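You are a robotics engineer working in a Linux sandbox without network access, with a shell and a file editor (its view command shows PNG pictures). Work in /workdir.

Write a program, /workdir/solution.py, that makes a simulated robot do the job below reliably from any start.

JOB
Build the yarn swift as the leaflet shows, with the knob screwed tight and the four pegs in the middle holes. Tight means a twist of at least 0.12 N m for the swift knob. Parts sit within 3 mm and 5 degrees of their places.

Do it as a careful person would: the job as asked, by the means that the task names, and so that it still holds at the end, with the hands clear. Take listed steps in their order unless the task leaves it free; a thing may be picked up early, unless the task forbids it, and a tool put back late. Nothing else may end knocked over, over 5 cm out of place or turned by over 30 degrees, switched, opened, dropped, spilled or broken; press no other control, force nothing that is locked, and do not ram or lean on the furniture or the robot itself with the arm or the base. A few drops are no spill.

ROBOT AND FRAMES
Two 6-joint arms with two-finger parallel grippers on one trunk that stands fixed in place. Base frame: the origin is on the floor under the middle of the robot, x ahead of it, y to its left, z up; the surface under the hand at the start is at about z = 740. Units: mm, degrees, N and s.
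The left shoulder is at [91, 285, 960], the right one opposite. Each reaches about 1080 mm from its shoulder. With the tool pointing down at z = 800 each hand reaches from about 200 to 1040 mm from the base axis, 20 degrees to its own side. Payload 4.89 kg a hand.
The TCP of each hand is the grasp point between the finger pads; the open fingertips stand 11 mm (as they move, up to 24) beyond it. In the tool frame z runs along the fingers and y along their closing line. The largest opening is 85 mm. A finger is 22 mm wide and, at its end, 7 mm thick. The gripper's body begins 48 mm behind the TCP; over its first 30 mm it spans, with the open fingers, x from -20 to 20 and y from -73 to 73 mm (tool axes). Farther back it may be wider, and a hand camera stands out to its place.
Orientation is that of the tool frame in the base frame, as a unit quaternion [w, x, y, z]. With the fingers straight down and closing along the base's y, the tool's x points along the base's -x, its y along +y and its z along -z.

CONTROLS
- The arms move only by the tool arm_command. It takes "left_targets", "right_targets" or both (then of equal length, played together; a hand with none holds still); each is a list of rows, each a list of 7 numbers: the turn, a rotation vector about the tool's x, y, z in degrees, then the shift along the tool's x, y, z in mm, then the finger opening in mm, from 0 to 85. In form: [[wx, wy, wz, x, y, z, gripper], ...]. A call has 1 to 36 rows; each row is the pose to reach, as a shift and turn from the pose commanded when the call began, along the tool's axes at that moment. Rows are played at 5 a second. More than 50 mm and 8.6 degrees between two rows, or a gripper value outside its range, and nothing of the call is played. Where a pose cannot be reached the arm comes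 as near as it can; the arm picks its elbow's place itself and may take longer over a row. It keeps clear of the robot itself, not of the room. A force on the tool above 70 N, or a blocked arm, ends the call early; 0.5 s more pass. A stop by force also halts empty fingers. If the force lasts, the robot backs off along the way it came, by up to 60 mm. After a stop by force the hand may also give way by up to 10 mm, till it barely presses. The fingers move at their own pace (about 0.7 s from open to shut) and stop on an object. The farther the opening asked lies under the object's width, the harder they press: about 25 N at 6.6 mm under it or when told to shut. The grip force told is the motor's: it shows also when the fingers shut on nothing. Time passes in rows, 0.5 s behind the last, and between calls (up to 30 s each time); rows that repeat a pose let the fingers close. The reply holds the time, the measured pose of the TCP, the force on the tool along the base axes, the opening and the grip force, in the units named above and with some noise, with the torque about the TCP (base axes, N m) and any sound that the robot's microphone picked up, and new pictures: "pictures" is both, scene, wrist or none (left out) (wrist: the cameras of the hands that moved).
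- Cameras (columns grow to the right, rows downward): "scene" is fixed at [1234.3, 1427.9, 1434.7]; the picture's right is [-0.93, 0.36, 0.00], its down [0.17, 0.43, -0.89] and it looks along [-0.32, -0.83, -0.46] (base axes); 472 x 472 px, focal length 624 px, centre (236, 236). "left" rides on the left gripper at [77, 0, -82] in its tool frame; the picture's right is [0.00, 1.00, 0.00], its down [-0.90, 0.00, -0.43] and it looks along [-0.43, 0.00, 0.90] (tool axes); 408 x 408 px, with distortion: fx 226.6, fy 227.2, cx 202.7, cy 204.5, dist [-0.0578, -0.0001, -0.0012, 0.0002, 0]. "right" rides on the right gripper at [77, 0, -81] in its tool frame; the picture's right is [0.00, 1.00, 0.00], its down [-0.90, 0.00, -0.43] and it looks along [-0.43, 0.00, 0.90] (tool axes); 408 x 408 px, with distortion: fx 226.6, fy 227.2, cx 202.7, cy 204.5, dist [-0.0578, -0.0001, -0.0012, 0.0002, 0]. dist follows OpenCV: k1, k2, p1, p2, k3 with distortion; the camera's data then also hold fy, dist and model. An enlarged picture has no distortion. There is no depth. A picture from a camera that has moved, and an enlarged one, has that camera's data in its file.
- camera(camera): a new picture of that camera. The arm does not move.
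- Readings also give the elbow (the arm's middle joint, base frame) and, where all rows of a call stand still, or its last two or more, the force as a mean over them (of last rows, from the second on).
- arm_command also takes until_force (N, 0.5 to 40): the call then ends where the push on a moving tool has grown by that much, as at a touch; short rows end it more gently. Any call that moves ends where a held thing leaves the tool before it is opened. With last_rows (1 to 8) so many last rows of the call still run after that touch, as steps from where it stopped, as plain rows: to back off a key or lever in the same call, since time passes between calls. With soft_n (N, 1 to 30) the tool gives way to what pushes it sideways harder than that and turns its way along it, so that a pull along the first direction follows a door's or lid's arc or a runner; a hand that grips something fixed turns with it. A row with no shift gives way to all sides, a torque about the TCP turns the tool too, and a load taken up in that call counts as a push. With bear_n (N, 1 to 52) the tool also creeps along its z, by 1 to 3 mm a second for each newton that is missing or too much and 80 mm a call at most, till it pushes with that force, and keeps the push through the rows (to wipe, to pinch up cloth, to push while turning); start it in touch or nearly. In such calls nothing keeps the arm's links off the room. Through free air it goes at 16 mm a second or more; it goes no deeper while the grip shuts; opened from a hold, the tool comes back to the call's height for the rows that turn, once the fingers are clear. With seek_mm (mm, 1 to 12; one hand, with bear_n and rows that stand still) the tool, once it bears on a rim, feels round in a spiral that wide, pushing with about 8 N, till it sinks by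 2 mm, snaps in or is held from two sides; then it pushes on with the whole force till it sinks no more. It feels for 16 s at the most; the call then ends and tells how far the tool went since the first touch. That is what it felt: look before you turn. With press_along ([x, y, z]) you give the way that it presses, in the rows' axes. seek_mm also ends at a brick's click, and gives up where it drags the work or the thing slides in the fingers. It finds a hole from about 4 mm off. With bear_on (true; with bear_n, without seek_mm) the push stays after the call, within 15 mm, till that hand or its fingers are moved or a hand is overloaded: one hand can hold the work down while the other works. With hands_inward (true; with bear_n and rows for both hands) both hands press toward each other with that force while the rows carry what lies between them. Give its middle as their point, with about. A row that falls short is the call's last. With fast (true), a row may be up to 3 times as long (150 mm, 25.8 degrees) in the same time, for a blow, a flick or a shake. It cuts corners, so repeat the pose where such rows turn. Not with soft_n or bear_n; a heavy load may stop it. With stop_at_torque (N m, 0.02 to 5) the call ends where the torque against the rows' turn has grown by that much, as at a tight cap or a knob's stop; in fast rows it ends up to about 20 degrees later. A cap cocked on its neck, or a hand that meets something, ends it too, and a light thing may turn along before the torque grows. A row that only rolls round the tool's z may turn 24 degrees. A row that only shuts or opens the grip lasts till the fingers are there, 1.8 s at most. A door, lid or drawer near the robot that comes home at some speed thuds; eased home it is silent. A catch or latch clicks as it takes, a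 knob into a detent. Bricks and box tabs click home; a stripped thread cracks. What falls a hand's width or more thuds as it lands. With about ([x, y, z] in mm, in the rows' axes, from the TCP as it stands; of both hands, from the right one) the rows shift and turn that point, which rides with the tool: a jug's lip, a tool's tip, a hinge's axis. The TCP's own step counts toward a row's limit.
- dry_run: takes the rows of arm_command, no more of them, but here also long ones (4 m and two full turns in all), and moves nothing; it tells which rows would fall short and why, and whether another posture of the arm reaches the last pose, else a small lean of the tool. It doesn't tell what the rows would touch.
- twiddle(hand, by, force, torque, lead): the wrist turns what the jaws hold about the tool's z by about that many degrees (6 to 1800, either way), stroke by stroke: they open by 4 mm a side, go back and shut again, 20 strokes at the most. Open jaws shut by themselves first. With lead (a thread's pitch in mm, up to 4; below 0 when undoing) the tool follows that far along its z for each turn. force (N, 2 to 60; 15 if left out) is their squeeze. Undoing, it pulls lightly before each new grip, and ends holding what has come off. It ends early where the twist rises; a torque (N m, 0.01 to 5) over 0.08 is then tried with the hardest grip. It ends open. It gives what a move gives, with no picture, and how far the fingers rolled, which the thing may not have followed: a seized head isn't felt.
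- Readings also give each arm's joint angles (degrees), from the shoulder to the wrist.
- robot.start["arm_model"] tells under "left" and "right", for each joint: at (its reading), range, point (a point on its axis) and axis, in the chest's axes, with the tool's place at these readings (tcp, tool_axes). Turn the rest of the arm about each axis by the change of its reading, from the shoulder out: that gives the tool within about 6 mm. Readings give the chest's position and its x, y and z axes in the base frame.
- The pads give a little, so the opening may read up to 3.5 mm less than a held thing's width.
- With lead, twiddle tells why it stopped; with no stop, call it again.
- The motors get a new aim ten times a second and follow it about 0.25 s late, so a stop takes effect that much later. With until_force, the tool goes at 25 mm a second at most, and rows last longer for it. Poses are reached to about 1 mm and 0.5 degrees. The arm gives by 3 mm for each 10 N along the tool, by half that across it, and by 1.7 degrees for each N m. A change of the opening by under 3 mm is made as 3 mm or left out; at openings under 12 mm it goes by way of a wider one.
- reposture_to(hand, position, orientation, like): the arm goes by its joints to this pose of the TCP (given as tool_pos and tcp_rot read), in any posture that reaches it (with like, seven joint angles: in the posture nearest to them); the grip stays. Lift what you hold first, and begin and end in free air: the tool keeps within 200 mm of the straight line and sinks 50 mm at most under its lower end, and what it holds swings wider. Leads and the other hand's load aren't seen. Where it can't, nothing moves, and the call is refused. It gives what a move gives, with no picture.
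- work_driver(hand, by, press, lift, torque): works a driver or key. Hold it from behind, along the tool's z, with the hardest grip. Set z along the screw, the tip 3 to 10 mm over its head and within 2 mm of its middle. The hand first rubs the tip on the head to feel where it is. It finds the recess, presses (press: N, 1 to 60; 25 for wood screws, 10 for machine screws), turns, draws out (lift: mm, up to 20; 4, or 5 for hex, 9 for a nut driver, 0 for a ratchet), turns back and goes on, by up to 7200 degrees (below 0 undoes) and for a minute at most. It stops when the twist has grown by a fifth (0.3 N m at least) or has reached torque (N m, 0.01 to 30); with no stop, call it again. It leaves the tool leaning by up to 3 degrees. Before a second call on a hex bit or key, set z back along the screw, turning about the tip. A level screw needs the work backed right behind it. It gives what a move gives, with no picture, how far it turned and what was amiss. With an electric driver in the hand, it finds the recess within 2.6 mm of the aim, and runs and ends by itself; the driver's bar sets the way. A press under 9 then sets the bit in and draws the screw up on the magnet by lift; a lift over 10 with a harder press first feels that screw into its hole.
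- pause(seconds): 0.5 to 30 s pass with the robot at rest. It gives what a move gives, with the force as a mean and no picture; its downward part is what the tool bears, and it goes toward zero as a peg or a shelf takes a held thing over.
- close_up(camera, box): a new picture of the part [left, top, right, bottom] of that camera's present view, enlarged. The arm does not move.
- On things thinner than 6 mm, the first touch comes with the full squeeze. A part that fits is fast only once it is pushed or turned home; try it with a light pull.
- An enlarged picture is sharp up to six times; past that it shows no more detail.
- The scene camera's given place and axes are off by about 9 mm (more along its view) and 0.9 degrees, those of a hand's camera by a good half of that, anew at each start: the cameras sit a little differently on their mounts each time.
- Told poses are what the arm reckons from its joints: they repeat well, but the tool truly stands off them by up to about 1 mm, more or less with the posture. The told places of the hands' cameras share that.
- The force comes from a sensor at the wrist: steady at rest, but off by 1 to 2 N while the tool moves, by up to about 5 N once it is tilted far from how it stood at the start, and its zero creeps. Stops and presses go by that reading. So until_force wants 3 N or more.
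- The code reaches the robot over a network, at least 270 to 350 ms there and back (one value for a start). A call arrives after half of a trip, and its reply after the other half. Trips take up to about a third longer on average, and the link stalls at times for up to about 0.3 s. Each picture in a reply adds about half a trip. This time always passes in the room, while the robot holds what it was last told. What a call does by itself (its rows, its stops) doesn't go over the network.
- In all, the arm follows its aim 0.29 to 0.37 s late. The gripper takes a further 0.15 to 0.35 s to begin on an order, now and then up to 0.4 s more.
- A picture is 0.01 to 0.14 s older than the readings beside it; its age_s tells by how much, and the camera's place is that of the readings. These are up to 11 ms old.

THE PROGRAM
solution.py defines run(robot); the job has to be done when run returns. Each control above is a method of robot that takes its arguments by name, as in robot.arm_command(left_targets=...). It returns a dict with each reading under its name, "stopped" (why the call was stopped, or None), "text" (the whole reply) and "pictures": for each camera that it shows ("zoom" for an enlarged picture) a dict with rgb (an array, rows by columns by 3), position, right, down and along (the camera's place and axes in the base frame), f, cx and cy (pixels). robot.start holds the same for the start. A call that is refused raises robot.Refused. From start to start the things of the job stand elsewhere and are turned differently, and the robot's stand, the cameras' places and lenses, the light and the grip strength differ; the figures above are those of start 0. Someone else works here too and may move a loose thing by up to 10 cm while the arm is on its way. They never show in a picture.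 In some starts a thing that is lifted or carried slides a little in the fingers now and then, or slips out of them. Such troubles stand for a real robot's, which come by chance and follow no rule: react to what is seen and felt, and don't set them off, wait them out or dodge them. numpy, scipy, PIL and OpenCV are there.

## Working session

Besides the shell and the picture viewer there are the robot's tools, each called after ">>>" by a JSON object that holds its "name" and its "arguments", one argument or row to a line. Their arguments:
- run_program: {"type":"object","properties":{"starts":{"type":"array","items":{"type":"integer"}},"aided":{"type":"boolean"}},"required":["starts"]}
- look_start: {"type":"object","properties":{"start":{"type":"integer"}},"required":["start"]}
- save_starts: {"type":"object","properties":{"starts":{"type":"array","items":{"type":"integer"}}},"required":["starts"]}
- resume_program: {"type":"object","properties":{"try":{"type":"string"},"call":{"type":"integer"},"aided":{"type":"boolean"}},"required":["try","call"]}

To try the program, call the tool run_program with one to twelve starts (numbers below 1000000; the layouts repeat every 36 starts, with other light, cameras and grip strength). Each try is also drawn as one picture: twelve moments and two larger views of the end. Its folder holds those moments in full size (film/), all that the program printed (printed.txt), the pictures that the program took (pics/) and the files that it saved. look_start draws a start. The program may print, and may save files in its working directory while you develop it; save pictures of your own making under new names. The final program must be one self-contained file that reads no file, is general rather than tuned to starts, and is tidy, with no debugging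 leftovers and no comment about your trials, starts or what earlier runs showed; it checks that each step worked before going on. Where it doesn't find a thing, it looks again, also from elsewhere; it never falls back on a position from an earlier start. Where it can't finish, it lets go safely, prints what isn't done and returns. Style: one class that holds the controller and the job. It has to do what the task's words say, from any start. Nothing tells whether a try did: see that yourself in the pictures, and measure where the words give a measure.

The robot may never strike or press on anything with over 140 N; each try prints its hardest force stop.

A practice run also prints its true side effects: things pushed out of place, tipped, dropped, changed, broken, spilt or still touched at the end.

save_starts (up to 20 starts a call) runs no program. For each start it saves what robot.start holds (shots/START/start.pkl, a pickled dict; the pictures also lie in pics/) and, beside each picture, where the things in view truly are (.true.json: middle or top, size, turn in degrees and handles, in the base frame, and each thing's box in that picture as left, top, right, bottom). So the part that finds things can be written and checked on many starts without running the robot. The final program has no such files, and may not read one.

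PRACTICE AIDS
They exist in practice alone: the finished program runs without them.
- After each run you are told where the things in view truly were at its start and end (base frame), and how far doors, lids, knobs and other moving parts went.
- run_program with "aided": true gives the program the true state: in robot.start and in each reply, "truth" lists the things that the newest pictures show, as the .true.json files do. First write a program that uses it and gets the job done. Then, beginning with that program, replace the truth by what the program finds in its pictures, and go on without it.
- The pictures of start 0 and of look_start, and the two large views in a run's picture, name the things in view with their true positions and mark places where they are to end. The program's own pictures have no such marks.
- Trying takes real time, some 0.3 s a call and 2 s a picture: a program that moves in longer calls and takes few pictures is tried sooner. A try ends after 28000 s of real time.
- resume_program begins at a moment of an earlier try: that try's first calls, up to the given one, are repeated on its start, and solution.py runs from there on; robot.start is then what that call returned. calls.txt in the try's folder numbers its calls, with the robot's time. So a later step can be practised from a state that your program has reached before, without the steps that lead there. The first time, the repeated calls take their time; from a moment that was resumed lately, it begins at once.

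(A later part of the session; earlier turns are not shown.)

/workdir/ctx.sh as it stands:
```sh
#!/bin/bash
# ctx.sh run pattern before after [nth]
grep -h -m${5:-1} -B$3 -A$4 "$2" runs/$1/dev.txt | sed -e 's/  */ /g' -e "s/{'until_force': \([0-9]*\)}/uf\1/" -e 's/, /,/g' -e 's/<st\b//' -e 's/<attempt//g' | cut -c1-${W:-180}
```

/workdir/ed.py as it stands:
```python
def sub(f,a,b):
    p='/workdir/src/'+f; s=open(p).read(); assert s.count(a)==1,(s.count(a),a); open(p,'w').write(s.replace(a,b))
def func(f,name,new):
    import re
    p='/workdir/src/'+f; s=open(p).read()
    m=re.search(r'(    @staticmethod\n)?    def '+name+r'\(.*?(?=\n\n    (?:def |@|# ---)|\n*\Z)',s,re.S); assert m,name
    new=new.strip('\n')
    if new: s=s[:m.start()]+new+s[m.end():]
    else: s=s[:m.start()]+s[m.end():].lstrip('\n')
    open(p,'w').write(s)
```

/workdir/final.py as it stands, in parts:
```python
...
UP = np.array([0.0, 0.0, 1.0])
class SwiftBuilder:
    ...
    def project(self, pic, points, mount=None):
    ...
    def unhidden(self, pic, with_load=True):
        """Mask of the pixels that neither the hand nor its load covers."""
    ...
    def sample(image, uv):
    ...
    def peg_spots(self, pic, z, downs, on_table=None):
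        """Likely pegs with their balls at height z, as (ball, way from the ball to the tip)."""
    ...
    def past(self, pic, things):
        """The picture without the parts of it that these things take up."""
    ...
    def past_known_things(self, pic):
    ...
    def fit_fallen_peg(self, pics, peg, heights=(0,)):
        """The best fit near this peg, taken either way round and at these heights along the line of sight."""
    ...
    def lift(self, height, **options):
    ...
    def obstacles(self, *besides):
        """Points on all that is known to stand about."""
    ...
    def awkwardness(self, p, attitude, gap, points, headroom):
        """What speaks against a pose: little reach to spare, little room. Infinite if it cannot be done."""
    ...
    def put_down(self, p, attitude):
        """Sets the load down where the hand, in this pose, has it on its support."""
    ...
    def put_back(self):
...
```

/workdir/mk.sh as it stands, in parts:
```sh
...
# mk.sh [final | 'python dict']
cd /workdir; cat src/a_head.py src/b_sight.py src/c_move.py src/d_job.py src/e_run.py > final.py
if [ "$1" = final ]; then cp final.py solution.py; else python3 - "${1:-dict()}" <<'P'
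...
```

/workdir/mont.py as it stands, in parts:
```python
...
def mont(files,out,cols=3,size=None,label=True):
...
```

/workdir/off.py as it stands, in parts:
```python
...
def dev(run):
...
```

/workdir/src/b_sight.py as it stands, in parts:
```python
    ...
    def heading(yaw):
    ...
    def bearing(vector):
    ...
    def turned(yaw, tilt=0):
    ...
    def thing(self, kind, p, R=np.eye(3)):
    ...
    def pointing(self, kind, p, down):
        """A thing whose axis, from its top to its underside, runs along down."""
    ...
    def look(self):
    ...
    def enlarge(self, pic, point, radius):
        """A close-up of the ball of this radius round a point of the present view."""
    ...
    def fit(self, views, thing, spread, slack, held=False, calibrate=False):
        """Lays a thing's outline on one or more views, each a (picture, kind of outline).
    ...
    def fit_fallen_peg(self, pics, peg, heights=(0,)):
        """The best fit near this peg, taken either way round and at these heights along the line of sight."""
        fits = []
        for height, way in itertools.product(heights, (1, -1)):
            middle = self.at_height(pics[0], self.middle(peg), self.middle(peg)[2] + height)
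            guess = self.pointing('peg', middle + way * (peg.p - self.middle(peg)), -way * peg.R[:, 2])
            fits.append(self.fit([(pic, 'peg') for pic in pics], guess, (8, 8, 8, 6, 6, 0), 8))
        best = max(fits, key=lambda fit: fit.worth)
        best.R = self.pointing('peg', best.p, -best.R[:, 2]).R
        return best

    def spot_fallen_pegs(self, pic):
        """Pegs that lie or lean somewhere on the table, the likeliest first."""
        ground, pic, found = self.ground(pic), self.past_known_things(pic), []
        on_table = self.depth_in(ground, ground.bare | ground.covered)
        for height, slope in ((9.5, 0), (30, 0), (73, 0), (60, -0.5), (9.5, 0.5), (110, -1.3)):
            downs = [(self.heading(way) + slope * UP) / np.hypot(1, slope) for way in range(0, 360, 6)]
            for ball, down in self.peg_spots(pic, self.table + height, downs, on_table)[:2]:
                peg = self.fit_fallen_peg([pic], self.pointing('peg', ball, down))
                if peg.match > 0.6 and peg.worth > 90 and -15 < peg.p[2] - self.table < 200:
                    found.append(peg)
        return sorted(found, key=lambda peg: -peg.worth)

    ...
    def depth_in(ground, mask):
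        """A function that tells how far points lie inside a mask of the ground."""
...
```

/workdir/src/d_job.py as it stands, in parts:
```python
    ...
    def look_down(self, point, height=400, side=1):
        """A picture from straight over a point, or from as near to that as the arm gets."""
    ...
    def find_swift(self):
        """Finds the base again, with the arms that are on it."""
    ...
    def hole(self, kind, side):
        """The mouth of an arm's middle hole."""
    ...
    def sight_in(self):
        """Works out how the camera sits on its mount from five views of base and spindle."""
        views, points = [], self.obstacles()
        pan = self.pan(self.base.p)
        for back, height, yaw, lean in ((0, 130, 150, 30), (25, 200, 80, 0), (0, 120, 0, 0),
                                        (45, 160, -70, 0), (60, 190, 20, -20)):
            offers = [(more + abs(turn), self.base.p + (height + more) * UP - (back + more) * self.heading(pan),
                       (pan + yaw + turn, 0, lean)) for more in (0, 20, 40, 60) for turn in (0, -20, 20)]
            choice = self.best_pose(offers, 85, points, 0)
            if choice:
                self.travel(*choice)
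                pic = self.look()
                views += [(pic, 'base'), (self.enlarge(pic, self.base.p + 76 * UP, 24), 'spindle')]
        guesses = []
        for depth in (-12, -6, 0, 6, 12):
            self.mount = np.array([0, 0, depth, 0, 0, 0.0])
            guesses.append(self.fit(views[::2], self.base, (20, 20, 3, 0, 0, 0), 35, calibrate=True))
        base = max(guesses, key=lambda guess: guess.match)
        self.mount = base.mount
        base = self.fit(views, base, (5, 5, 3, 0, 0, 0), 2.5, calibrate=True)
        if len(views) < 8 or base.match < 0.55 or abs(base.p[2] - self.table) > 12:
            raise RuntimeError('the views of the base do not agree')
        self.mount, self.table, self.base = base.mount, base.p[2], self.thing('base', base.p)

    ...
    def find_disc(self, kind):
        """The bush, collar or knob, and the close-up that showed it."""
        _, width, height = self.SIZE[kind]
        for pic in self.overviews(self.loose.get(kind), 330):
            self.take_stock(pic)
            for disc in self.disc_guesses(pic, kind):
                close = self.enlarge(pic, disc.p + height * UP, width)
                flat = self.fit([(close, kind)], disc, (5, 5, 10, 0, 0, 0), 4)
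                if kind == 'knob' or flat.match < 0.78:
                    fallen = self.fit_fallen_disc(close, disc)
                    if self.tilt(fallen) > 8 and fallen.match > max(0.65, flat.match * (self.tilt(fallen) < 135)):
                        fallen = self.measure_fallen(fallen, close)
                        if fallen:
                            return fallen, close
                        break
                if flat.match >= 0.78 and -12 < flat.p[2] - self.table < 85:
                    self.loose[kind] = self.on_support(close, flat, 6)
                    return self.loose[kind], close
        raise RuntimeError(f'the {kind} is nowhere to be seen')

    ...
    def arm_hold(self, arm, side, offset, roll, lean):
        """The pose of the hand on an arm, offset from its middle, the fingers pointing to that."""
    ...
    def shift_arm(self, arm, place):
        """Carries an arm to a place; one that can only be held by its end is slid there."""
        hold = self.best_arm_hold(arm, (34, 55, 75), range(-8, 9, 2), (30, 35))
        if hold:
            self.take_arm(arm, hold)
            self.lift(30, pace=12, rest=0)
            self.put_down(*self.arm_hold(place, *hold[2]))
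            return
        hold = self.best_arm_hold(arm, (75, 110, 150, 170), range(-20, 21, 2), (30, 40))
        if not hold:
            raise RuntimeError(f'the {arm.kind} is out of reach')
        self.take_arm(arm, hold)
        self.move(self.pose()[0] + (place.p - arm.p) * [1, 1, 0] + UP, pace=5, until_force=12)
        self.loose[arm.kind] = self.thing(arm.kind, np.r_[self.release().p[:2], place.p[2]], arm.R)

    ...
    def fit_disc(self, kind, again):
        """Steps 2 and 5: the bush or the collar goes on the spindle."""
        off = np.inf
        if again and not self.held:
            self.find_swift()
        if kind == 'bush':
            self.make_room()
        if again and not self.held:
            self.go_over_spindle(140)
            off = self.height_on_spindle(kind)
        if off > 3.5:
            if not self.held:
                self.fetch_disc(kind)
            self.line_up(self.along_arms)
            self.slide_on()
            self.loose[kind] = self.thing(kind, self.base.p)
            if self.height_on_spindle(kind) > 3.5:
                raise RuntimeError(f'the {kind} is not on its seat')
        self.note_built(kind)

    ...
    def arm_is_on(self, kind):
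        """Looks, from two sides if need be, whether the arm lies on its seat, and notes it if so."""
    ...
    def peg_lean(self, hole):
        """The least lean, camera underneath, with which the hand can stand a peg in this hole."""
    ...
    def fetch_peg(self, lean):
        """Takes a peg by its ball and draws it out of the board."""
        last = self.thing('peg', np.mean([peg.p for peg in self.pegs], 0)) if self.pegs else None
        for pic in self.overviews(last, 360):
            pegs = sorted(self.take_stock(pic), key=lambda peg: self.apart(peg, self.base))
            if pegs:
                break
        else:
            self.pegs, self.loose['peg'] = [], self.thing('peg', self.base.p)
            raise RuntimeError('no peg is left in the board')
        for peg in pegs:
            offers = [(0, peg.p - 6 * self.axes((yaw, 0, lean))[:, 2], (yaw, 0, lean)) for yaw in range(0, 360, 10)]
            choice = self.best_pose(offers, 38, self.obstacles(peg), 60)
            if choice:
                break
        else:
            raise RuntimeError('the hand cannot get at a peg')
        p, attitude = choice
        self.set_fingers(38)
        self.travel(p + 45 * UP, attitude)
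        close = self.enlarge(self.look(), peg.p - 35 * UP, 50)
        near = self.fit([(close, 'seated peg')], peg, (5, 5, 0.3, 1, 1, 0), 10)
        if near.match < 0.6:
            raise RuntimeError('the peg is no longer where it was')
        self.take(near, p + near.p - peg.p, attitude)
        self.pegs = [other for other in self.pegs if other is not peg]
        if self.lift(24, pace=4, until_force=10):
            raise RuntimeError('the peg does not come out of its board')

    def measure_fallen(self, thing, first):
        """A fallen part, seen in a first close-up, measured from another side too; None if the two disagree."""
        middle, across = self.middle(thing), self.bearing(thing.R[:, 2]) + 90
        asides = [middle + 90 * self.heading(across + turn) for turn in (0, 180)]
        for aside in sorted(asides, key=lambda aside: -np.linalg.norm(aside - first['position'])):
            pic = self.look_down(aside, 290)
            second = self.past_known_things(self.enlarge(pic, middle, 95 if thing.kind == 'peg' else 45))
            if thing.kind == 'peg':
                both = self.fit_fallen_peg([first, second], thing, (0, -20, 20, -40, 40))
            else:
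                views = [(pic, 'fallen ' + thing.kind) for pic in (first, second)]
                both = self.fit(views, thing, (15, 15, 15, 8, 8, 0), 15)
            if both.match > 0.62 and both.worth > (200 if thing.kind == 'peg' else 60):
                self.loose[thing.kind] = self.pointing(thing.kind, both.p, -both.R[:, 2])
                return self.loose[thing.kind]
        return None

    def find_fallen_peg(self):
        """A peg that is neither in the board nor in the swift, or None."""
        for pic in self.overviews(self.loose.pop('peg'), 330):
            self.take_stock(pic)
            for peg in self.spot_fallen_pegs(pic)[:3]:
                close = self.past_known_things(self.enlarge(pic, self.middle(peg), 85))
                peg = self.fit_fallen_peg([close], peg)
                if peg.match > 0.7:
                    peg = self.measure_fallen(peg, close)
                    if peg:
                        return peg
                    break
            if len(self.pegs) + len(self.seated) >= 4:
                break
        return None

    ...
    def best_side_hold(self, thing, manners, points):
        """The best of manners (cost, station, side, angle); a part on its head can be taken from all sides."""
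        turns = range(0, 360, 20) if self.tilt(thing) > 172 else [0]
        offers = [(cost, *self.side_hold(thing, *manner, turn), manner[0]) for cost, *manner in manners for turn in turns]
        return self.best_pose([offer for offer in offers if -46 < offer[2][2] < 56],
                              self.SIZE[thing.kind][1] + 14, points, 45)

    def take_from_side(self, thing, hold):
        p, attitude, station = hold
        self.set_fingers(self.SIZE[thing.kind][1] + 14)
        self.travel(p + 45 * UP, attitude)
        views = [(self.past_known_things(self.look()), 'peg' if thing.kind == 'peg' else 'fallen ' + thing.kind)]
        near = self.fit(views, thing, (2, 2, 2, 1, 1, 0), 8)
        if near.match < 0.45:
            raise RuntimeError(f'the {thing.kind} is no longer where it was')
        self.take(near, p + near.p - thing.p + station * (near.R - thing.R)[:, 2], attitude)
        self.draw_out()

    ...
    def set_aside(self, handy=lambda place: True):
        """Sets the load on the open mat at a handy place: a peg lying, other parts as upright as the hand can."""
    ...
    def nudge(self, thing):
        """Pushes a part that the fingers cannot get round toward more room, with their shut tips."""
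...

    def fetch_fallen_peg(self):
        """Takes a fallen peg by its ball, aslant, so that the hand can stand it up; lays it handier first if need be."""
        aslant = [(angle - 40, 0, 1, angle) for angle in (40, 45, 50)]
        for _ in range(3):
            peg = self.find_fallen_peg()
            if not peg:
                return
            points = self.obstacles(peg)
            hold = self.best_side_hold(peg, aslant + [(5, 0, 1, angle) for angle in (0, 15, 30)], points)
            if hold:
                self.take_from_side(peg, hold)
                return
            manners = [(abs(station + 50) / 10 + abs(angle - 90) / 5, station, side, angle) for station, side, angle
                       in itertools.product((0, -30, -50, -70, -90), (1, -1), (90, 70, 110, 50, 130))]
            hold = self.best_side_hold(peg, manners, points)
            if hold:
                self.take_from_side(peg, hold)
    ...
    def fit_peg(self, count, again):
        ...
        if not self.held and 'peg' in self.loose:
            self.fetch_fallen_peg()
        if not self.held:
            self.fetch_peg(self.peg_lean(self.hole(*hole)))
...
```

```bash
cd /workdir; export OMP_NUM_THREADS=1 OPENBLAS_NUM_THREADS=1; cat > e8.py <<'E'
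from ed import *
sub('d_job.py','''        base = max(guesses, key=lambda guess: guess.match)
        self.mount = base.mount
        base = self.fit(views, base, (5, 5, 3, 0, 0, 0), 2.5, calibrate=True)
        if len(views) < 8 or base.match < 0.55 or abs(base.p[2] - self.table) > 12:
''','''        rough = max(guesses, key=lambda guess: guess.match)
        self.mount = rough.mount
        base = self.fit(views, rough, (5, 5, 3, 0, 0, 0), 2.5, calibrate=True)
        if rough.match < 0.6 or base.pieces < 8 or abs(base.p[2] - self.table) > 12:
''')
sub('d_job.py','''            self.lift(30, pace=12, rest=0)
            self.put_down(*self.arm_hold(place, *hold[2]))
            return
''','''            self.lift(30, pace=12, rest=0)
            side, *manner = hold[2]
            ends = [self.arm_hold(place, way, *manner) for way in (side, -side)]
            self.put_down(*min(ends, key=lambda end: self.awkwardness(*end, 46, self.obstacles(), 30) // 20))
            return
''')
sub('d_job.py','''        if again and not self.held:
            self.find_swift()
            if self.arm_is_on(kind):
''','''        if self.held and self.held.kind != kind:
            self.put_back()
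        if again and not self.held:
            self.find_swift()
            if self.arm_is_on(kind):
''')
sub('d_job.py','''        near = self.fit([(close, 'seated peg')], peg, (5, 5, 0.3, 1, 1, 0), 10)
        if near.match < 0.6:
''','''        near = self.fit([(close, 'seated peg')], peg, (5, 5, 0.3, 1, 1, 0), 10)
        if near.match < 0.6:    # it may stand on its tip, beside its hole
            near = self.fit([(close, 'seated peg')], peg, (8, 8, 12, 2, 2, 0), 15)
        if near.match < 0.6:
''')
sub('b_sight.py','''        """Pegs that lie or lean somewhere on the table, the likeliest first."""
''','''        """Pegs that lie, lean or stand somewhere on the table, the likeliest first."""
''')
sub('b_sight.py','''        for height, slope in ((9.5, 0), (30, 0), (73, 0), (60, -0.5), (9.5, 0.5), (110, -1.3)):
            downs = [(self.heading(way) + slope * UP) / np.hypot(1, slope) for way in range(0, 360, 6)]
''','''        lyings = (9.5, 90), (30, 90), (73, 90), (60, 63), (9.5, 117), (110, 38), (140, 15), (155, 0), (185, 0)
        for height, tilt in lyings:
            downs = [-self.turned(way, tilt)[:, 2] for way in range(0, 360, 6 if tilt else 360)]
''')
sub('d_job.py','''a part on its head can be taken from all sides."""
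        turns = range(0, 360, 20) if self.tilt(thing) > 172 else [0]
''','''a part on end can be taken from all sides."""
        turns = [0] if 8 < self.tilt(thing) < 172 else range(0, 360, 20)
''')
func('d_job.py','fetch_fallen_peg','''
    def fetch_fallen_peg(self, lean):
        """Takes a fallen peg by its ball so that the hand can stand it up; lays it handier first if need be."""
        by_ball = [(angle / 5, 0, 1, angle) for angle in (0, 10, 20, 30, 40, 45, 50) if angle >= -lean]
        for _ in range(3):
            peg = self.find_fallen_peg()
            if not peg:
                return
            points = self.obstacles(peg)
            hold = self.best_side_hold(peg, by_ball, points)
            if hold:
                self.take_from_side(peg, hold)
                return
            manners = [(abs(station + 50) / 10 + abs(angle - 90) / 5, station, side, angle) for station, side, angle
                       in itertools.product((0, -30, -50, -70, -90), (1, -1), (90, 70, 110, 50, 130))]
            hold = self.best_side_hold(peg, manners, points)
            if hold:
                self.take_from_side(peg, hold)
                self.set_aside(lambda place: self.best_side_hold(place, by_ball, points))
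            else:
                self.nudge(peg)
''')
sub('d_job.py','''            self.fetch_fallen_peg()
''','''            self.fetch_fallen_peg(self.peg_lean(self.hole(*hole)))
''')
E
python3 e8.py; ./mk.sh; cat > t25.py <<'E'
from off import *
import time
b,d=dev('034_start45')
s=[s for s in d['snaps'] if s['t']>612][0]; b.__dict__.update(s['state'])
print(b.turned(30,63)[:,2], b.pointing('peg',[0,0,0],-b.turned(30,63)[:,2]).R[:,2])
for i in (87,88,89,91,92):
    t=time.time(); r=b.spot_fallen_pegs(d['pics'][i]); print(i,[(p.p.round(),round(b.tilt(p)),round(p.match,2),round(p.worth)) for p in r],round(time.time()-t,1))
mont([d['pics'][i]['rgb'] for i in (87,88,89,91)],'tmp/a.png',4)
E
python3 t25.py; python3 -c "print(float('inf')//20)"
```

```text
1834 final.py
[-0.77163428 -0.44550326  0.4539905 ] [-0.77163428 -0.44550326  0.4539905 ]
87 [] 0.9
88 [] 0.7
89 [] 1.6
91 [] 0.7
92 [] 0.9
nan
```

```bash
cd /workdir; sed -i 's|key=lambda end: self.awkwardness(\*end, 46, self.obstacles(), 30) // 20))|key=lambda end: max(self.awkwardness(*end, 46, self.obstacles(), 30), 20)))|' src/d_job.py; ./mk.sh
```

```text
1834 final.py
```

View /workdir/tmp/a.png

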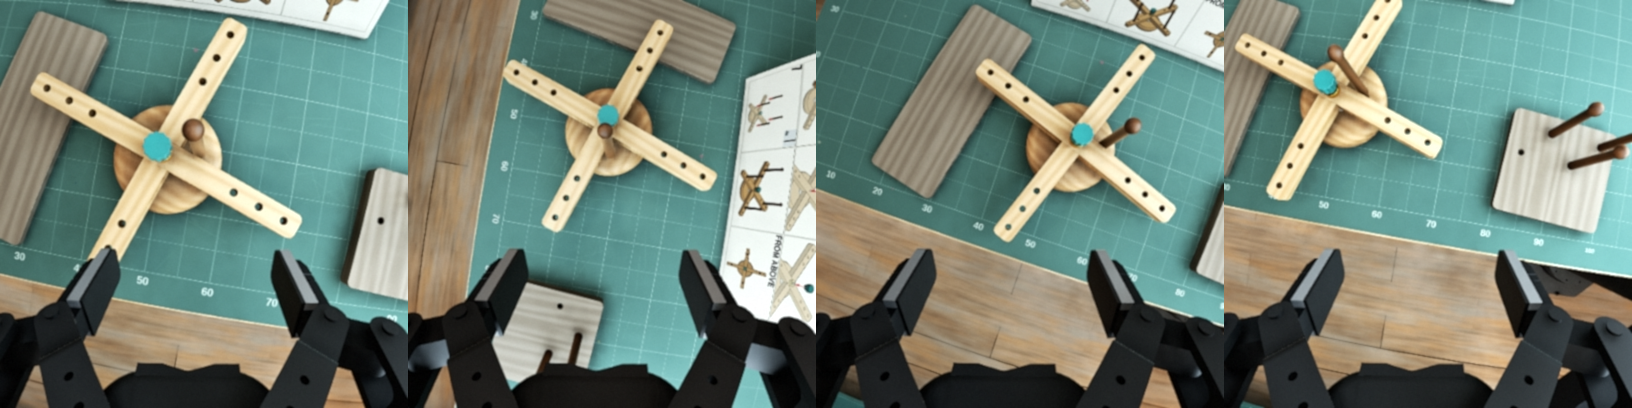

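```bash
cd /workdir; export OMP_NUM_THREADS=1 OPENBLAS_NUM_THREADS=1; cat > t25.py <<'E'
from off import *
import time
b,d=dev('034_start45')
s=[s for s in d['snaps'] if s['t']>612][0]; b.__dict__.update(s['state'])
print(b.table)
for i in (87,88,89,91,92):
  for name,pic in (('masked',b.past_known_things(d['pics'][i])),('open',b.past(d['pics'][i],b.pegs))):
    out=[]
    for ball,down in b.peg_spots(pic,b.table+155,[-UP])[:3]:
        g=b.pointing('peg',ball,down)
        p=b.fit_fallen_peg([pic],g); q=b.fit([(pic,'seated peg')],g,(6,6,1,.5,.5,0),4)
        out.append((ball.round().tolist(),p.p.round().tolist(),round(b.tilt(p)),round(p.match,2),round(p.worth),'|',round(q.match,2),round(q.worth)))
    print(i,name,out)
E
python3 t25.py
```

```text
740.8942806605844
87 masked [([757.0, 452.0, 896.0], [749.0, 451.0, 890.0], 4, np.float64(0.38), 11, '|', np.float64(0.35), 4)]
87 open [([784.0, 412.0, 896.0], [787.0, 411.0, 891.0], 4, np.float64(0.86), 66, '|', np.float64(0.57), 35), ([757.0, 452.0, 896.0], [767.0, 449.0, 786.0], 177, np.float64(0.46), 24, '|', np.float64(0.4), 10), ([802.0, 469.0, 896.0], [806.0, 470.0, 782.0], 179, np.float64(0.33), 20, '|', np.float64(0.26), 8)]
88 masked []
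88 open [([787.0, 407.0, 896.0], [787.0, 411.0, 893.0], 3, np.float64(0.83), 68, '|', np.float64(0.59), 40), ([850.0, 427.0, 896.0], [853.0, 437.0, 895.0], 3, np.float64(0.48), 28, '|', np.float64(0.43), 25)]
89 masked [([821.0, 520.0, 896.0], [828.0, 513.0, 784.0], 177, np.float64(0.41), 20, '|', np.float64(0.35), 9), ([788.0, 395.0, 896.0], [791.0, 393.0, 781.0], 174, np.float64(0.4), 23, '|', np.float64(0.28), 10)]
89 open [([808.0, 507.0, 896.0], [810.0, 505.0, 895.0], 3, np.float64(0.53), 24, '|', np.float64(0.46), 19), ([826.0, 517.0, 896.0], [829.0, 512.0, 785.0], 176, np.float64(0.43), 22, '|', np.float64(0.49), 25), ([788.0, 405.0, 896.0], [787.0, 406.0, 885.0], 6, np.float64(0.85), 92, '|', np.float64(0.54), 41)]
91 masked []
91 open [([785.0, 409.0, 896.0], [792.0, 409.0, 897.0], 3, np.float64(0.61), 61, '|', np.float64(0.41), 26), ([722.0, 447.0, 896.0], [728.0, 439.0, 894.0], 6, np.float64(0.39), 16, '|', np.float64(0.32), 13), ([760.0, 459.0, 896.0], [753.0, 452.0, 784.0], 176, np.float64(0.29), 25, '|', np.float64(0.14), 3)]
92 masked [([862.0, 407.0, 896.0], [866.0, 405.0, 782.0], 179, np.float64(0.54), 41, '|', np.float64(0.48), 18)]
92 open [([787.0, 412.0, 896.0], [787.0, 412.0, 892.0], 2, np.float64(0.75), 61, '|', np.float64(0.66), 44), ([852.0, 414.0, 896.0], [857.0, 407.0, 891.0], 2, np.float64(0.58), 27, '|', np.float64(0.48), 27), ([782.0, 434.0, 896.0], [773.0, 434.0, 787.0], 176, np.float64(0.36), 18, '|', np.float64(0.36), 12)]
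```

```bash
cd /workdir; export OMP_NUM_THREADS=1 OPENBLAS_NUM_THREADS=1; cat > e8.py <<'E'
from ed import *
func('b_sight.py','past_known_things','''
    def past_known_things(self, pic, top):
        """The picture without the pegs, and without the swift's arms unless a thing with this top stands over them."""
        arms = [self.built[kind] for kind in self.ARMS if kind in self.built and top < self.table + 100]
        return self.past(pic, [*arms, *self.pegs, *self.seated.values()])
''')
func('b_sight.py','spot_fallen_pegs','''
    def spot_fallen_pegs(self, whole):
        """Pegs that lie, lean or stand somewhere on the table, the likeliest first."""
        ground, found = self.ground(whole), []
        on_table = self.depth_in(ground, ground.bare | ground.covered)
        lyings = (9.5, 90), (30, 90), (73, 90), (60, 63), (9.5, 117), (110, 38), (140, 15), (155, 0), (185, 0)
        for height, tilt in lyings:
            pic = self.past_known_things(whole, self.table + height)
            downs = [-self.turned(way, tilt)[:, 2] for way in range(0, 360, 6 if tilt else 360)]
            for ball, down in self.peg_spots(pic, self.table + height, downs, on_table)[:2]:
                peg = self.fit_fallen_peg([pic], self.pointing('peg', ball, down))
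                if peg.match > 0.6 and peg.worth > 90 * self.showing(peg) and -15 < peg.p[2] - self.table < 200:
                    found.append(peg)
        return sorted(found, key=lambda peg: -peg.worth / self.showing(peg))

    def showing(self, peg):
        """About what share of a peg's outline is seen from above."""
        return 0.55 + 0.45 * np.sin(np.radians(self.tilt(peg)))
''')
func('d_job.py','measure_fallen','''
    def measure_fallen(self, thing, first):
        """A fallen part, seen in a first close-up, measured from another side too; None if the two disagree."""
        middle, across = self.middle(thing), self.bearing(thing.R[:, 2]) + 90
        asides = [middle + 90 * self.heading(across + turn) for turn in (0, 180)]
        for aside in sorted(asides, key=lambda aside: -np.linalg.norm(aside - first['position'])):
            pic = self.look_down(aside, max(290, middle[2] - self.table + 240))
            second = self.past_known_things(self.enlarge(pic, middle, 95 if thing.kind == 'peg' else 45), thing.p[2])
            if thing.kind == 'peg':
                both = self.fit_fallen_peg([first, second], thing, (0, -20, 20, -40, 40))
            else:
                views = [(pic, 'fallen ' + thing.kind) for pic in (first, second)]
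                both = self.fit(views, thing, (15, 15, 15, 8, 8, 0), 15)
            if both.match > 0.62 and both.worth > (200 * self.showing(both) if thing.kind == 'peg' else 60):
                self.loose[thing.kind] = self.pointing(thing.kind, both.p, -both.R[:, 2])
                return self.loose[thing.kind]
        return None
''')
sub('d_job.py',"close = self.past_known_things(self.enlarge(pic, self.middle(peg), 85))","close = self.past_known_things(self.enlarge(pic, self.middle(peg), 85), peg.p[2])")
sub('d_job.py',"""        views = [(self.past_known_things(self.look()), 'peg' if thing.kind == 'peg' else 'fallen ' + thing.kind)]
        near = self.fit(views, thing, (2, 2, 2, 1, 1, 0), 8)
""","""        pic = self.past_known_things(self.look(), thing.p[2])
        near = self.fit([(pic, 'peg' if thing.kind == 'peg' else 'fallen ' + thing.kind)], thing, (2, 2, 2, 1, 1, 0), 8)
""")
E
python3 e8.py; ./mk.sh; cat > t25.py <<'E'
from off import *
import time
b,d=dev('034_start45')
s=[s for s in d['snaps'] if s['t']>612][0]; b.__dict__.update(s['state']); print(s['t'])
for i in (87,88,89,91,92):
    t=time.time(); r=b.spot_fallen_pegs(d['pics'][i]); print(i,[(p.p.round().tolist(),round(b.tilt(p)),round(float(p.match),2),round(p.worth)) for p in r],round(time.time()-t,1))
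E
python3 t25.py; ./mk.sh "dict(resume=('034_start45', 620), last=6)"
```

```text
1840 final.py
617.3
87 [([787.0, 411.0, 891.0], 4, 0.86, 66)] 1.2
88 [([787.0, 411.0, 893.0], 3, 0.83, 68)] 1.1
89 [] 1.8
91 [([816.0, 404.0, 766.0], 171, 0.68, 117), ([792.0, 409.0, 897.0], 3, 0.61, 61)] 1.4
92 [([787.0, 412.0, 892.0], 2, 0.75, 61), ([800.0, 417.0, 771.0], 166, 0.78, 62)] 1.4
snap 6 True 617.3 ['239 617.3 s arm_command\n'] 239
1840 final.py
```

```bash
cd /workdir; python3 - <<'E'
from ed import *
sub('b_sight.py',"best = max(fits, key=lambda fit: fit.worth)\n","best = max(fits, key=lambda fit: fit.worth * (self.tilt(fit) < 155))    # it cannot stand on its ball\n")
E
./mk.sh "dict(resume=('034_start45', 620), last=6)"
```

```text
snap 6 True 617.3 ['239 617.3 s arm_command\n'] 239
1840 final.py
```

>>> {"name": "resume_program", "arguments": {
  "try": "034_start45",
  "call": 239
}}

```text
start 45: the program ran to its end; ended at 723 s after 52 calls; force stops 0; side effects: none; picture: runs/035_start45/film.png
truly, at the start (base frame, mm): swift base middle [814.0, 444.0, 780.0], turned -143.0 degrees; nylon bush middle [513.0, 290.0, 767.0], turned -139.0 degrees; swift arm middle [1019.0, 611.0, 758.0], turned -59.0 degrees; swift arm middle [961.0, 575.0, 758.0], turned -59.0 degrees; brass collar middle [463.0, 248.0, 764.0], turned -139.0 degrees; swift peg middle [564.0, 242.0, 810.0], turned -139.0 degrees; swift peg middle [558.0, 178.0, 810.0], turned -139.0 degrees; swift peg middle [494.0, 182.0, 810.0], turned -139.0 degrees; swift peg middle [489.0, 118.0, 810.0], turned -139.0 degrees; swift knob middle [418.0, 209.0, 771.0], turned -139.0 degrees; swift peg board middle [502.0, 208.0, 750.0], turned -139.0 degrees
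truly, at the end (base frame, mm): swift base middle [814.0, 444.0, 780.0], turned -154.0 degrees; nylon bush middle [814.0, 444.0, 779.0], turned -155.0 degrees; swift arm middle [814.0, 444.0, 795.0], turned -65.0 degrees; swift arm middle [814.0, 444.0, 795.0], turned 25.0 degrees; brass collar middle [814.0, 444.0, 808.0], turned -108.0 degrees; swift peg middle [936.0, 502.0, 853.0], turned 169.0 degrees; swift peg middle [558.0, 178.0, 810.0], turned -139.0 degrees; swift peg middle [494.0, 182.0, 810.0], turned -139.0 degrees; swift peg middle [489.0, 118.0, 810.0], turned -139.0 degrees; swift knob middle [814.0, 444.0, 825.0], turned 176.0 degrees; swift peg board middle [502.0, 208.0, 750.0], turned -139.0 degrees
The swift is built.
```

```bash
cd /workdir; ./mk.sh "dict(faults={'peg':3}, seed=1, p=0.7, rows=(2,34))"
```

```text
1840 final.py
```

>>> {"name": "run_program", "arguments": {
  "starts": [42,48,49,50,51,52]
}}

```text
start 42: the program ran to its end; ended at 1549 s after 631 calls; force stops 0; side effects: swift peg0 on the floor; picture: runs/036_start42/film.png
truly, at the start (base frame, mm): swift base middle [899.0, 272.0, 780.0], turned -104.0 degrees; nylon bush middle [557.0, 155.0, 767.0], turned -131.0 degrees; swift arm middle [1074.0, 489.0, 758.0], turned -54.0 degrees; swift arm middle [1018.0, 449.0, 758.0], turned -54.0 degrees; brass collar middle [514.0, 106.0, 764.0], turned -131.0 degrees; swift peg middle [615.0, 115.0, 810.0], turned -131.0 degrees; swift peg middle [618.0, 50.0, 810.0], turned -131.0 degrees; swift peg middle [554.0, 45.0, 810.0], turned -131.0 degrees; swift peg middle [557.0, -19.0, 810.0], turned -131.0 degrees; swift knob middle [474.0, 61.0, 771.0], turned -131.0 degrees; swift peg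 board middle [558.0, 73.0, 750.0], turned -131.0 degrees
truly, at the end (base frame, mm): swift base middle [897.0, 313.0, 780.0], turned -112.0 degrees; nylon bush middle [897.0, 313.0, 779.0], turned -146.0 degrees; swift arm middle [897.0, 313.0, 795.0], turned -22.0 degrees; swift arm middle [897.0, 313.0, 795.0], turned 68.0 degrees; brass collar middle [897.0, 313.0, 808.0], turned -151.0 degrees; swift peg middle [587.0, 517.0, 9.0], turned 12.0 degrees; swift peg middle [1022.0, 263.0, 853.0], turned 131.0 degrees; swift peg middle [948.0, 438.0, 853.0], turned -162.0 degrees; swift peg middle [846.0, 188.0, 854.0], turned 111.0 degrees; swift knob middle [897.0, 313.0, 825.0], turned 133.0 degrees; swift peg board middle [558.0, 73.0, 750.0], turned -131.0 degrees
peg 1 in a middle hole: the peg has left the fingers
peg 1 in a middle hole: the peg has left the fingers
peg 1 in a middle hole: the peg has left the fingers
peg 3 in a middle hole: the peg has left the fingers
peg 4 in a middle hole: the peg is no longer where it was
peg 4 in a middle hole: the hand does not get where it should
peg 4 in a middle hole: the hand does not get where it should
peg 4 in a middle hole: the hand does not get where it should
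peg 4 in a middle hole: the hand does not get where it should
peg 4 in a middle hole: the hand does not get where it should
peg 4 in a middle hole: the hand does not get where it should
peg 4 in a middle hole: the hand does not get where it should
not done: peg 4 in a middle hole

start 48: the program ran to its end; ended at 1114 s after 496 calls; force stops 0; side effects: none; picture: runs/036_start48/film.png
truly, at the start (base frame, mm): swift base middle [821.0, 422.0, 780.0], turned -115.0 degrees; nylon bush middle [456.0, 314.0, 767.0], turned -121.0 degrees; swift arm middle [1014.0, 625.0, 758.0], turned -45.0 degrees; swift arm middle [965.0, 577.0, 758.0], turned -45.0 degrees; brass collar middle [422.0, 257.0, 764.0], turned -121.0 degrees; swift peg middle [519.0, 284.0, 810.0], turned -121.0 degrees; swift peg middle [534.0, 222.0, 810.0], turned -121.0 degrees; swift peg middle [472.0, 205.0, 810.0], turned -121.0 degrees; swift peg middle [487.0, 143.0, 810.0], turned -121.0 degrees; swift knob middle [391.0, 206.0, 771.0], turned -121.0 degrees; swift peg board middle [471.0, 233.0, 750.0], turned -121.0 degrees
truly, at the end (base frame, mm): swift base middle [790.0, 348.0, 780.0], turned -121.0 degrees; nylon bush middle [790.0, 349.0, 779.0], turned -146.0 degrees; swift arm middle [790.0, 348.0, 795.0], turned -81.0 degrees; swift arm middle [790.0, 348.0, 795.0], turned -171.0 degrees; brass collar middle [790.0, 348.0, 808.0], turned -125.0 degrees; swift peg middle [923.0, 370.0, 853.0], turned -123.0 degrees; swift peg middle [811.0, 215.0, 853.0], turned -120.0 degrees; swift peg middle [769.0, 482.0, 853.0], turned -124.0 degrees; swift peg middle [657.0, 327.0, 854.0], turned -121.0 degrees; swift knob middle [790.0, 348.0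, 825.0], turned 163.0 degrees; swift peg board middle [471.0, 233.0, 750.0], turned -121.0 degrees
finding the parts: the views of the base do not agree
lower arm on the spindle: the lower arm has left the fingers
collar on the spindle: the collar has left the fingers
peg 1 in a middle hole: the peg has left the fingers
peg 1 in a middle hole: the peg has left the fingers
peg 1 in a middle hole: the peg has left the fingers
The swift is built.

start 49: the program ran to its end; ended at 1415 s after 601 calls; force stops 0; side effects: none; picture: runs/036_start49/film.png
truly, at the start (base frame, mm): swift base middle [817.0, 294.0, 780.0], turned -142.0 degrees; nylon bush middle [566.0, 216.0, 767.0], turned -155.0 degrees; swift arm middle [1041.0, 549.0, 758.0], turned -51.0 degrees; swift arm middle [988.0, 506.0, 758.0], turned -51.0 degrees; brass collar middle [506.0, 188.0, 764.0], turned -155.0 degrees; swift peg middle [602.0, 156.0, 810.0], turned -155.0 degrees; swift peg middle [580.0, 96.0, 810.0], turned -155.0 degrees; swift peg middle [519.0, 117.0, 810.0], turned -155.0 degrees; swift peg middle [497.0, 56.0, 810.0], turned -155.0 degrees; swift knob middle [452.0, 162.0, 771.0], turned -155.0 degrees; swift peg board middle [533.0, 140.0, 750.0], turned -155.0 degrees
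truly, at the end (base frame, mm): swift base middle [817.0, 294.0, 780.0], turned -143.0 degrees; nylon bush middle [817.0, 294.0, 779.0], turned -155.0 degrees; swift arm middle [817.0, 294.0, 795.0], turned -50.0 degrees; swift arm middle [817.0, 294.0, 795.0], turned -140.0 degrees; brass collar middle [817.0, 294.0, 808.0], turned 176.0 degrees; swift peg middle [802.0, 367.0, 778.0], turned 74.0 degrees; swift peg middle [904.0, 191.0, 853.0], turned 176.0 degrees; swift peg middle [920.0, 381.0, 854.0], turned -153.0 degrees; swift peg middle [714.0, 206.0, 854.0], turned -154.0 degrees; swift knob middle [817.0, 294.0, 825.0], turned 118.0 degrees; swift peg board middle [533.0, 140.0, 750.0], turned -155.0 degrees
peg 1 in a middle hole: the peg has left the fingers
peg 1 in a middle hole: the peg has left the fingers
peg 4 in a middle hole: the peg is no longer where it was
peg 4 in a middle hole: the peg is no longer where it was
peg 4 in a middle hole: the peg is no longer where it was
peg 4 in a middle hole: the peg is no longer where it was
peg 4 in a middle hole: the peg is no longer where it was
peg 4 in a middle hole: the peg is no longer where it was
peg 4 in a middle hole: the peg is no longer where it was
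peg 4 in a middle hole: the peg is no longer where it was
not done: peg 4 in a middle hole

start 50: the program ran to its end; ended at 893 s after 381 calls; force stops 0; side effects: none; picture: runs/036_start50/film.png
truly, at the start (base frame, mm): swift base middle [824.0, 282.0, 780.0], turned -159.0 degrees; nylon bush middle [592.0, 174.0, 767.0], turned -154.0 degrees; swift arm middle [1076.0, 492.0, 758.0], turned -39.0 degrees; swift arm middle [1033.0, 440.0, 758.0], turned -39.0 degrees; brass collar middle [532.0, 145.0, 764.0], turned -154.0 degrees; swift peg middle [629.0, 114.0, 810.0], turned -154.0 degrees; swift peg middle [607.0, 54.0, 810.0], turned -154.0 degrees; swift peg middle [546.0, 74.0, 810.0], turned -154.0 degrees; swift peg middle [524.0, 13.0, 810.0], turned -154.0 degrees; swift knob middle [479.0, 119.0, 771.0], turned -154.0 degrees; swift peg board middle [560.0, 98.0, 750.0], turned -154.0 degrees
truly, at the end (base frame, mm): swift base middle [825.0, 282.0, 780.0], turned -159.0 degrees; nylon bush middle [825.0, 282.0, 779.0], turned -153.0 degrees; swift arm middle [825.0, 282.0, 795.0], turned -40.0 degrees; swift arm middle [825.0, 282.0, 795.0], turned -130.0 degrees; brass collar middle [825.0, 282.0, 808.0], turned -145.0 degrees; swift peg middle [928.0, 195.0, 853.0], turned 155.0 degrees; swift peg middle [911.0, 385.0, 853.0], turned -157.0 degrees; swift peg middle [738.0, 178.0, 853.0], turned -141.0 degrees; swift peg middle [721.0, 368.0, 854.0], turned -153.0 degrees; swift knob middle [825.0, 282.0, 825.0], turned 133.0 degrees; swift peg board middle [560.0, 98.0, 750.0], turned -154.0 degrees
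collar on the spindle: the collar has left the fingers
peg 1 in a middle hole: the peg has left the fingers
peg 3 in a middle hole: the peg has left the fingers
peg 3 in a middle hole: the peg does not stand in its hole
The swift is built.

start 51: the program ran to its end; ended at 746 s after 308 calls; force stops 0; side effects: none; picture: runs/036_start51/film.png
truly, at the start (base frame, mm): swift base middle [877.0, 302.0, 780.0], turned -134.0 degrees; nylon bush middle [589.0, 201.0, 767.0], turned -146.0 degrees; swift arm middle [1104.0, 528.0, 758.0], turned -49.0 degrees; swift arm middle [1052.0, 484.0, 758.0], turned -49.0 degrees; brass collar middle [535.0, 164.0, 764.0], turned -146.0 degrees; swift peg middle [634.0, 147.0, 810.0], turned -146.0 degrees; swift peg middle [621.0, 84.0, 810.0], turned -146.0 degrees; swift peg middle [558.0, 95.0, 810.0], turned -146.0 degrees; swift peg middle [545.0, 32.0, 810.0], turned -146.0 degrees; swift knob middle [485.0, 131.0, 771.0], turned -146.0 degrees; swift peg board middle [569.0, 121.0, 750.0], turned -146.0 degrees
truly, at the end (base frame, mm): swift base middle [877.0, 302.0, 780.0], turned -142.0 degrees; nylon bush middle [877.0, 302.0, 779.0], turned -150.0 degrees; swift arm middle [877.0, 302.0, 795.0], turned -30.0 degrees; swift arm middle [877.0, 303.0, 795.0], turned -120.0 degrees; brass collar middle [877.0, 303.0, 808.0], turned -152.0 degrees; swift peg middle [994.0, 235.0, 853.0], turned 135.0 degrees; swift peg middle [945.0, 419.0, 853.0], turned -169.0 degrees; swift peg middle [809.0, 186.0, 854.0], turned -145.0 degrees; swift peg middle [760.0, 370.0, 853.0], turned -146.0 degrees; swift knob middle [877.0, 302.0, 825.0], turned 41.0 degrees; swift peg board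 middle [569.0, 121.0, 750.0], turned -146.0 degrees
The swift is built.

start 52: the program ran to its end; ended at 820 s after 345 calls; force stops 0; side effects: none; picture: runs/036_start52/film.png
truly, at the start (base frame, mm): swift base middle [864.0, 282.0, 780.0], turned -115.0 degrees; nylon bush middle [604.0, 169.0, 767.0], turned -150.0 degrees; swift arm middle [1099.0, 526.0, 758.0], turned -52.0 degrees; swift arm middle [1046.0, 484.0, 758.0], turned -52.0 degrees; brass collar middle [547.0, 136.0, 764.0], turned -150.0 degrees; swift peg middle [646.0, 113.0, 810.0], turned -150.0 degrees; swift peg middle [628.0, 51.0, 810.0], turned -150.0 degrees; swift peg middle [566.0, 66.0, 810.0], turned -150.0 degrees; swift peg middle [549.0, 4.0, 810.0], turned -150.0 degrees; swift knob middle [495.0, 106.0, 771.0], turned -150.0 degrees; swift peg board middle [578.0, 91.0, 750.0], turned -150.0 degrees
truly, at the end (base frame, mm): swift base middle [865.0, 282.0, 780.0], turned -115.0 degrees; nylon bush middle [865.0, 282.0, 779.0], turned -146.0 degrees; swift arm middle [865.0, 281.0, 795.0], turned -51.0 degrees; swift arm middle [865.0, 281.0, 795.0], turned 39.0 degrees; brass collar middle [864.0, 281.0, 808.0], turned 179.0 degrees; swift peg middle [950.0, 177.0, 854.0], turned 140.0 degrees; swift peg middle [969.0, 367.0, 854.0], turned 140.0 degrees; swift peg middle [760.0, 196.0, 853.0], turned -150.0 degrees; swift peg middle [779.0, 386.0, 853.0], turned -150.0 degrees; swift knob middle [865.0, 282.0, 825.0], turned -104.0 degrees; swift peg board middle [578.0, 91.0, 750.0], turned -150.0 degrees
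knob screwed tight: the fingers missed the knob
The swift is built.
```

```bash
cd /workdir; for s in 42 49; do grep -h "FAULT\|!!!!!\|measure_fallen \[\|take_from_side \[\|===== peg" runs/036_start$s/dev.txt | sed -e 's/  */ /g' | cut -c1-130 | head -32; echo; done; W=150 ./ctx.sh 036_start52 'missed the knob' 9 1;  W=170 ./ctx.sh 036_start50 'does not stand' 9 1
```

```text
 646.8 ===== peg 1 in a middle hole
 677.9 FAULT drop peg [759. 168. 950.]
 682.4 !!!!! RuntimeError('the peg has left the fingers')
 726.9 cmd travel<look_down<measure_fallen [684.2, 144.7, 922.7] [117. -0. 25.] g 84.8 F [0.5, -1.1, 0.3] 
 735.7 fit#312 take_from_side [(93, 'peg')] m0.98 n1 [638.2 119.4 767.4] d [-0.2 -0. 0.3] [-0.1 -0.2 0. ]
 743.0 cmd take<take<take_from_side [683.2, 139.4, 775.3] [25. 0. 11.] g 32.8 F [0.2, -0.1, 0.2] {'until_force': 5} 
 753.4 FAULT drop peg [676. 366. 979.]
 757.9 !!!!! RuntimeError('the peg has left the fingers')
 927.8 FAULT drop peg [1021. 260. 929.]
 932.4 !!!!! RuntimeError('the peg has left the fingers')
 963.1 ===== peg 2 in a middle hole
1012.9 ===== peg 3 in a middle hole
1047.0 !!!!! RuntimeError('the peg has left the fingers')
1106.6 cmd travel<look_down<measure_fallen [607.3, 241.3, 973.2] [19. 0. 25.] g 85.2 F [0.6, 0.3, 0.9] 
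1111.0 cmd travel<look_down<measure_fallen [505.5, 324.9, 924.2] [132. -0. 25.] g 85.2 F [-0.5, -0.9, 0.3] 
1115.5 cmd travel<look_down<measure_fallen [682.1, 341.5, 921.8] [134. 0. 25.] g 85.2 F [-0.3, -0.9, -0.3] 
1123.5 fit#934 take_from_side [(171, 'peg')] m0.93 n1 [650.3 322.3 746.7] d [-0.4 0.2 -0.7] [-0.5 0.2 -0. ]
1130.9 cmd take<take<take_from_side [648.9, 333.2, 763.1] [96. 0. 51.] g 33.2 F [0.7, -2.8, 3.9] {'until_force': 5} 
1153.3 ===== peg 4 in a middle hole
1167.4 !!!!! RuntimeError('the peg is no longer where it was')
1225.4 !!!!! RuntimeError('the hand does not get where it should')
1279.1 !!!!! RuntimeError('the hand does not get where it should')
1332.9 !!!!! RuntimeError('the hand does not get where it should')
1385.0 !!!!! RuntimeError('the hand does not get where it should')
1438.8 !!!!! RuntimeError('the hand does not get where it should')
1492.1 !!!!! RuntimeError('the hand does not get where it should')
1545.8 !!!!! RuntimeError('the hand does not get where it should')

 463.4 ===== peg 1 in a middle hole
 495.4 FAULT drop peg [906. 199. 952.]
 499.8 !!!!! RuntimeError('the peg has left the fingers')
 599.3 cmd travel<look_down<measure_fallen [951.8, 316.2, 923.3] [133. 0. 25.] g 84.7 F [0.0, -0.3, -0.3] 
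 607.8 fit#509 take_from_side [(93, 'peg')] m0.73 n1 [985.8 350.7 748.8] d [-0.6 -0.5 -0.2] [0.3 0.2 0. ]
 613.6 cmd take<take<take_from_side [951.7, 314.1, 764.0] [47. 0. 0.] g 33.3 F [1.2, 0.2, -0.1] {'until_force': 5} 
 624.0 FAULT drop peg [768. 438. 903.]
 628.3 !!!!! RuntimeError('the peg has left the fingers')
 706.3 cmd travel<look_down<measure_fallen [657.1, 382.3, 923.9] [138. 0. 25.] g 85.1 F [0.3, -0.5, -0.5] 
 710.6 cmd travel<look_down<measure_fallen [816.8, 449.6, 924.4] [142. -0. 25.] g 85.1 F [-0.3, -0.9, 0.0] 
 816.6 ===== peg 2 in a middle hole
 863.6 ===== peg 3 in a middle hole
 904.1 ===== peg 4 in a middle hole
 919.1 !!!!! RuntimeError('the peg is no longer where it was')
 988.0 !!!!! RuntimeError('the peg is no longer where it was')
1056.9 !!!!! RuntimeError('the peg is no longer where it was')
1125.7 !!!!! RuntimeError('the peg is no longer where it was')
1195.8 !!!!! RuntimeError('the peg is no longer where it was')
1264.3 !!!!! RuntimeError('the peg is no longer where it was')
1334.3 !!!!! RuntimeError('the peg is no longer where it was')
1404.7 !!!!! RuntimeError('the peg is no longer where it was')

 365.1 cmd set_fingers<take_disc<fetch_disc [455.4,197.6,963.6] [114. -0. 25.] g 48.4 F [-0.1,1.2,-0.8] 
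 367.6 cmd travel<take_disc<fetch_disc [495.7,105.5,836.3] [100. 0. -0.] g 48.4 F [0.0,0.9,0.0] 
 367.6 fit#237 take_disc [(59,'knob')] m0.97 n1 [495.8 106.4 759. ] d [-0.1 1. -1.4] [0. 0. 0.]
 367.6 fit#238 take_disc [(57,'knob'),(59,'knob')] m0.89 n2 [495.9 105.6 760.5] d [ 0.1 -0.8 1.4] [0. 0. 0.]
 367.6 fit#239 take_disc [(59,'knob')] m0.90 n1 [496. 105.7 760.4] d [0.1 0.1 0. ] [0. 0. 0.]
 370.4 cmd settle<take<take [495.6,105.6,836.4] [100. -0. 0.] g 48.4 F [-0.3,0.7,-0.2] 
 374.0 cmd take<take<take_disc [496.0,105.4,791.2] [100. -0. 0.] g 48.4 F [-0.5,0.9,0.0] uf5 
 376.3 cmd set_fingers<take<take [495.9,105.5,791.2] [100. 0. -0.] g 0.0 F [-0.1,0.3,0.1] 
 378.5 cmd set_fingers<take<take [495.9,105.5,791.2] [100. 0. -0.] g 48.4 F [-0.3,0.3,0.0] 
 378.5 !!!!! RuntimeError('the fingers missed the knob')
 384.1 cmd draw_back<build<run [495.7,105.6,870.1] [100. 0. -0.] g 48.4 F [-0.8,0.5,-0.4] uf10 
 734.0 fit#380 fit_built_arms [(105,'arm')] m0.71 n1 [826.6 285.4 785.7] d [ 1.4 -4.5 0.1] [ 0. 0. -3.3]
 734.0 fit#381 fit_built_arms [(105,'arm')] m0.81 n4 [824. 281.5 784.1] d [ 0.2 -1. -1.4] [ 0. 0. -0.2]
 734.0 fit#382 aim_peg [(105,'peg'),(106,'peg')] m0.53 n1 [736.7 185.5 949.1] d [-0. -0. 4.4] [-0. -0.9 -0. ]
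 734.0 fit#383 aim_peg [(106,'arm')] m1.00 n3 [824.1 281.4 785.3] d [ 0.1 0.2 -0.3] [0. 0. 0.1]
 738.5 cmd settle<fit_peg<build [738.9,177.0,937.3] [110. 0. -3.] g 18.0 F [-0.5,1.0,0.6] load [738.8 177. 928.9] 
 742.9 cmd fit_peg<build<run [738.7,177.0,911.7] [110. 0. -3.] g 18.0 F [0.4,0.8,2.4] uf4 TOUCH load [738.6 177. 903.3] 
 745.0 cmd set_fingers<release<fit_peg [738.7,177.1,910.5] [110. 0. -3.] g 33.6 F [0.3,1.0,0.6] 
 747.2 cmd release<fit_peg<build [738.9,177.1,960.6] [110. 0. -3.] g 33.6 F [0.2,0.6,0.5] 
 747.2 fit#384 peg_stands [(108,'seated peg')] m0.29 n0 [739.5 169.6 906.1] d [ 0.8 -7.3 -3. ] [-1.8 0.4 0. ]
 747.2 !!!!! RuntimeError('the peg does not stand in its hole')
 751.3 cmd travel<look_down<overviews [745.8,360.6,1012.7] [135. 0. 25.] g 33.6 F [-0.9,2.0,0.7] 
```

```bash
cd /workdir; export OMP_NUM_THREADS=1 OPENBLAS_NUM_THREADS=1; cat > t26.py <<'E'
from off import *
import re
ims=[]
for run in sys.argv[1:]:
    b,d=dev(run)
    X,Y=np.meshgrid(np.arange(300,1250,2.),np.arange(800,-150,-2.)); P=np.dstack([X,Y,np.full(X.shape,b.table)])
    im=np.zeros(X.shape+(3,),np.float32); w=np.zeros(X.shape,np.float32)
    for pic in [p for p in d['pics'] if p['who'].startswith('look_down')][:9]:
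        uv=b.project(pic,P); ok=b.sample(b.unhidden(pic),uv)>0
        ok&=(np.linalg.norm(P[...,:2]-pic['position'][:2],axis=2)<420)
        im+=b.sample(pic['smooth'],uv)*ok[...,None]; w+=ok
    im=(im/np.maximum(w,1)[...,None]).astype(np.uint8).copy()
    last=None
    for l in open(f'runs/{run}/dev.txt'):
        m=re.search(r'load \[\s*([-\d.]+)\s+([-\d.]+)\s+([-\d.]+)',l)
        if ' cmd ' in l:
            if m:
                q=(int((float(m[1])-300)/2),int((800-float(m[2]))/2))
                if last: cv2.line(im,last,q,(255,0,255) if 'open_mat' not in l and 'set_aside' not in l else (255,255,0),1)
                last=q
            else: last=None
    ims.append(im)
mont(ims,'tmp/a.png',3)
E
python3 t26.py 036_start42 036_start48 036_start49 036_start50 036_start51 036_start52
```

```text
(no output)
```

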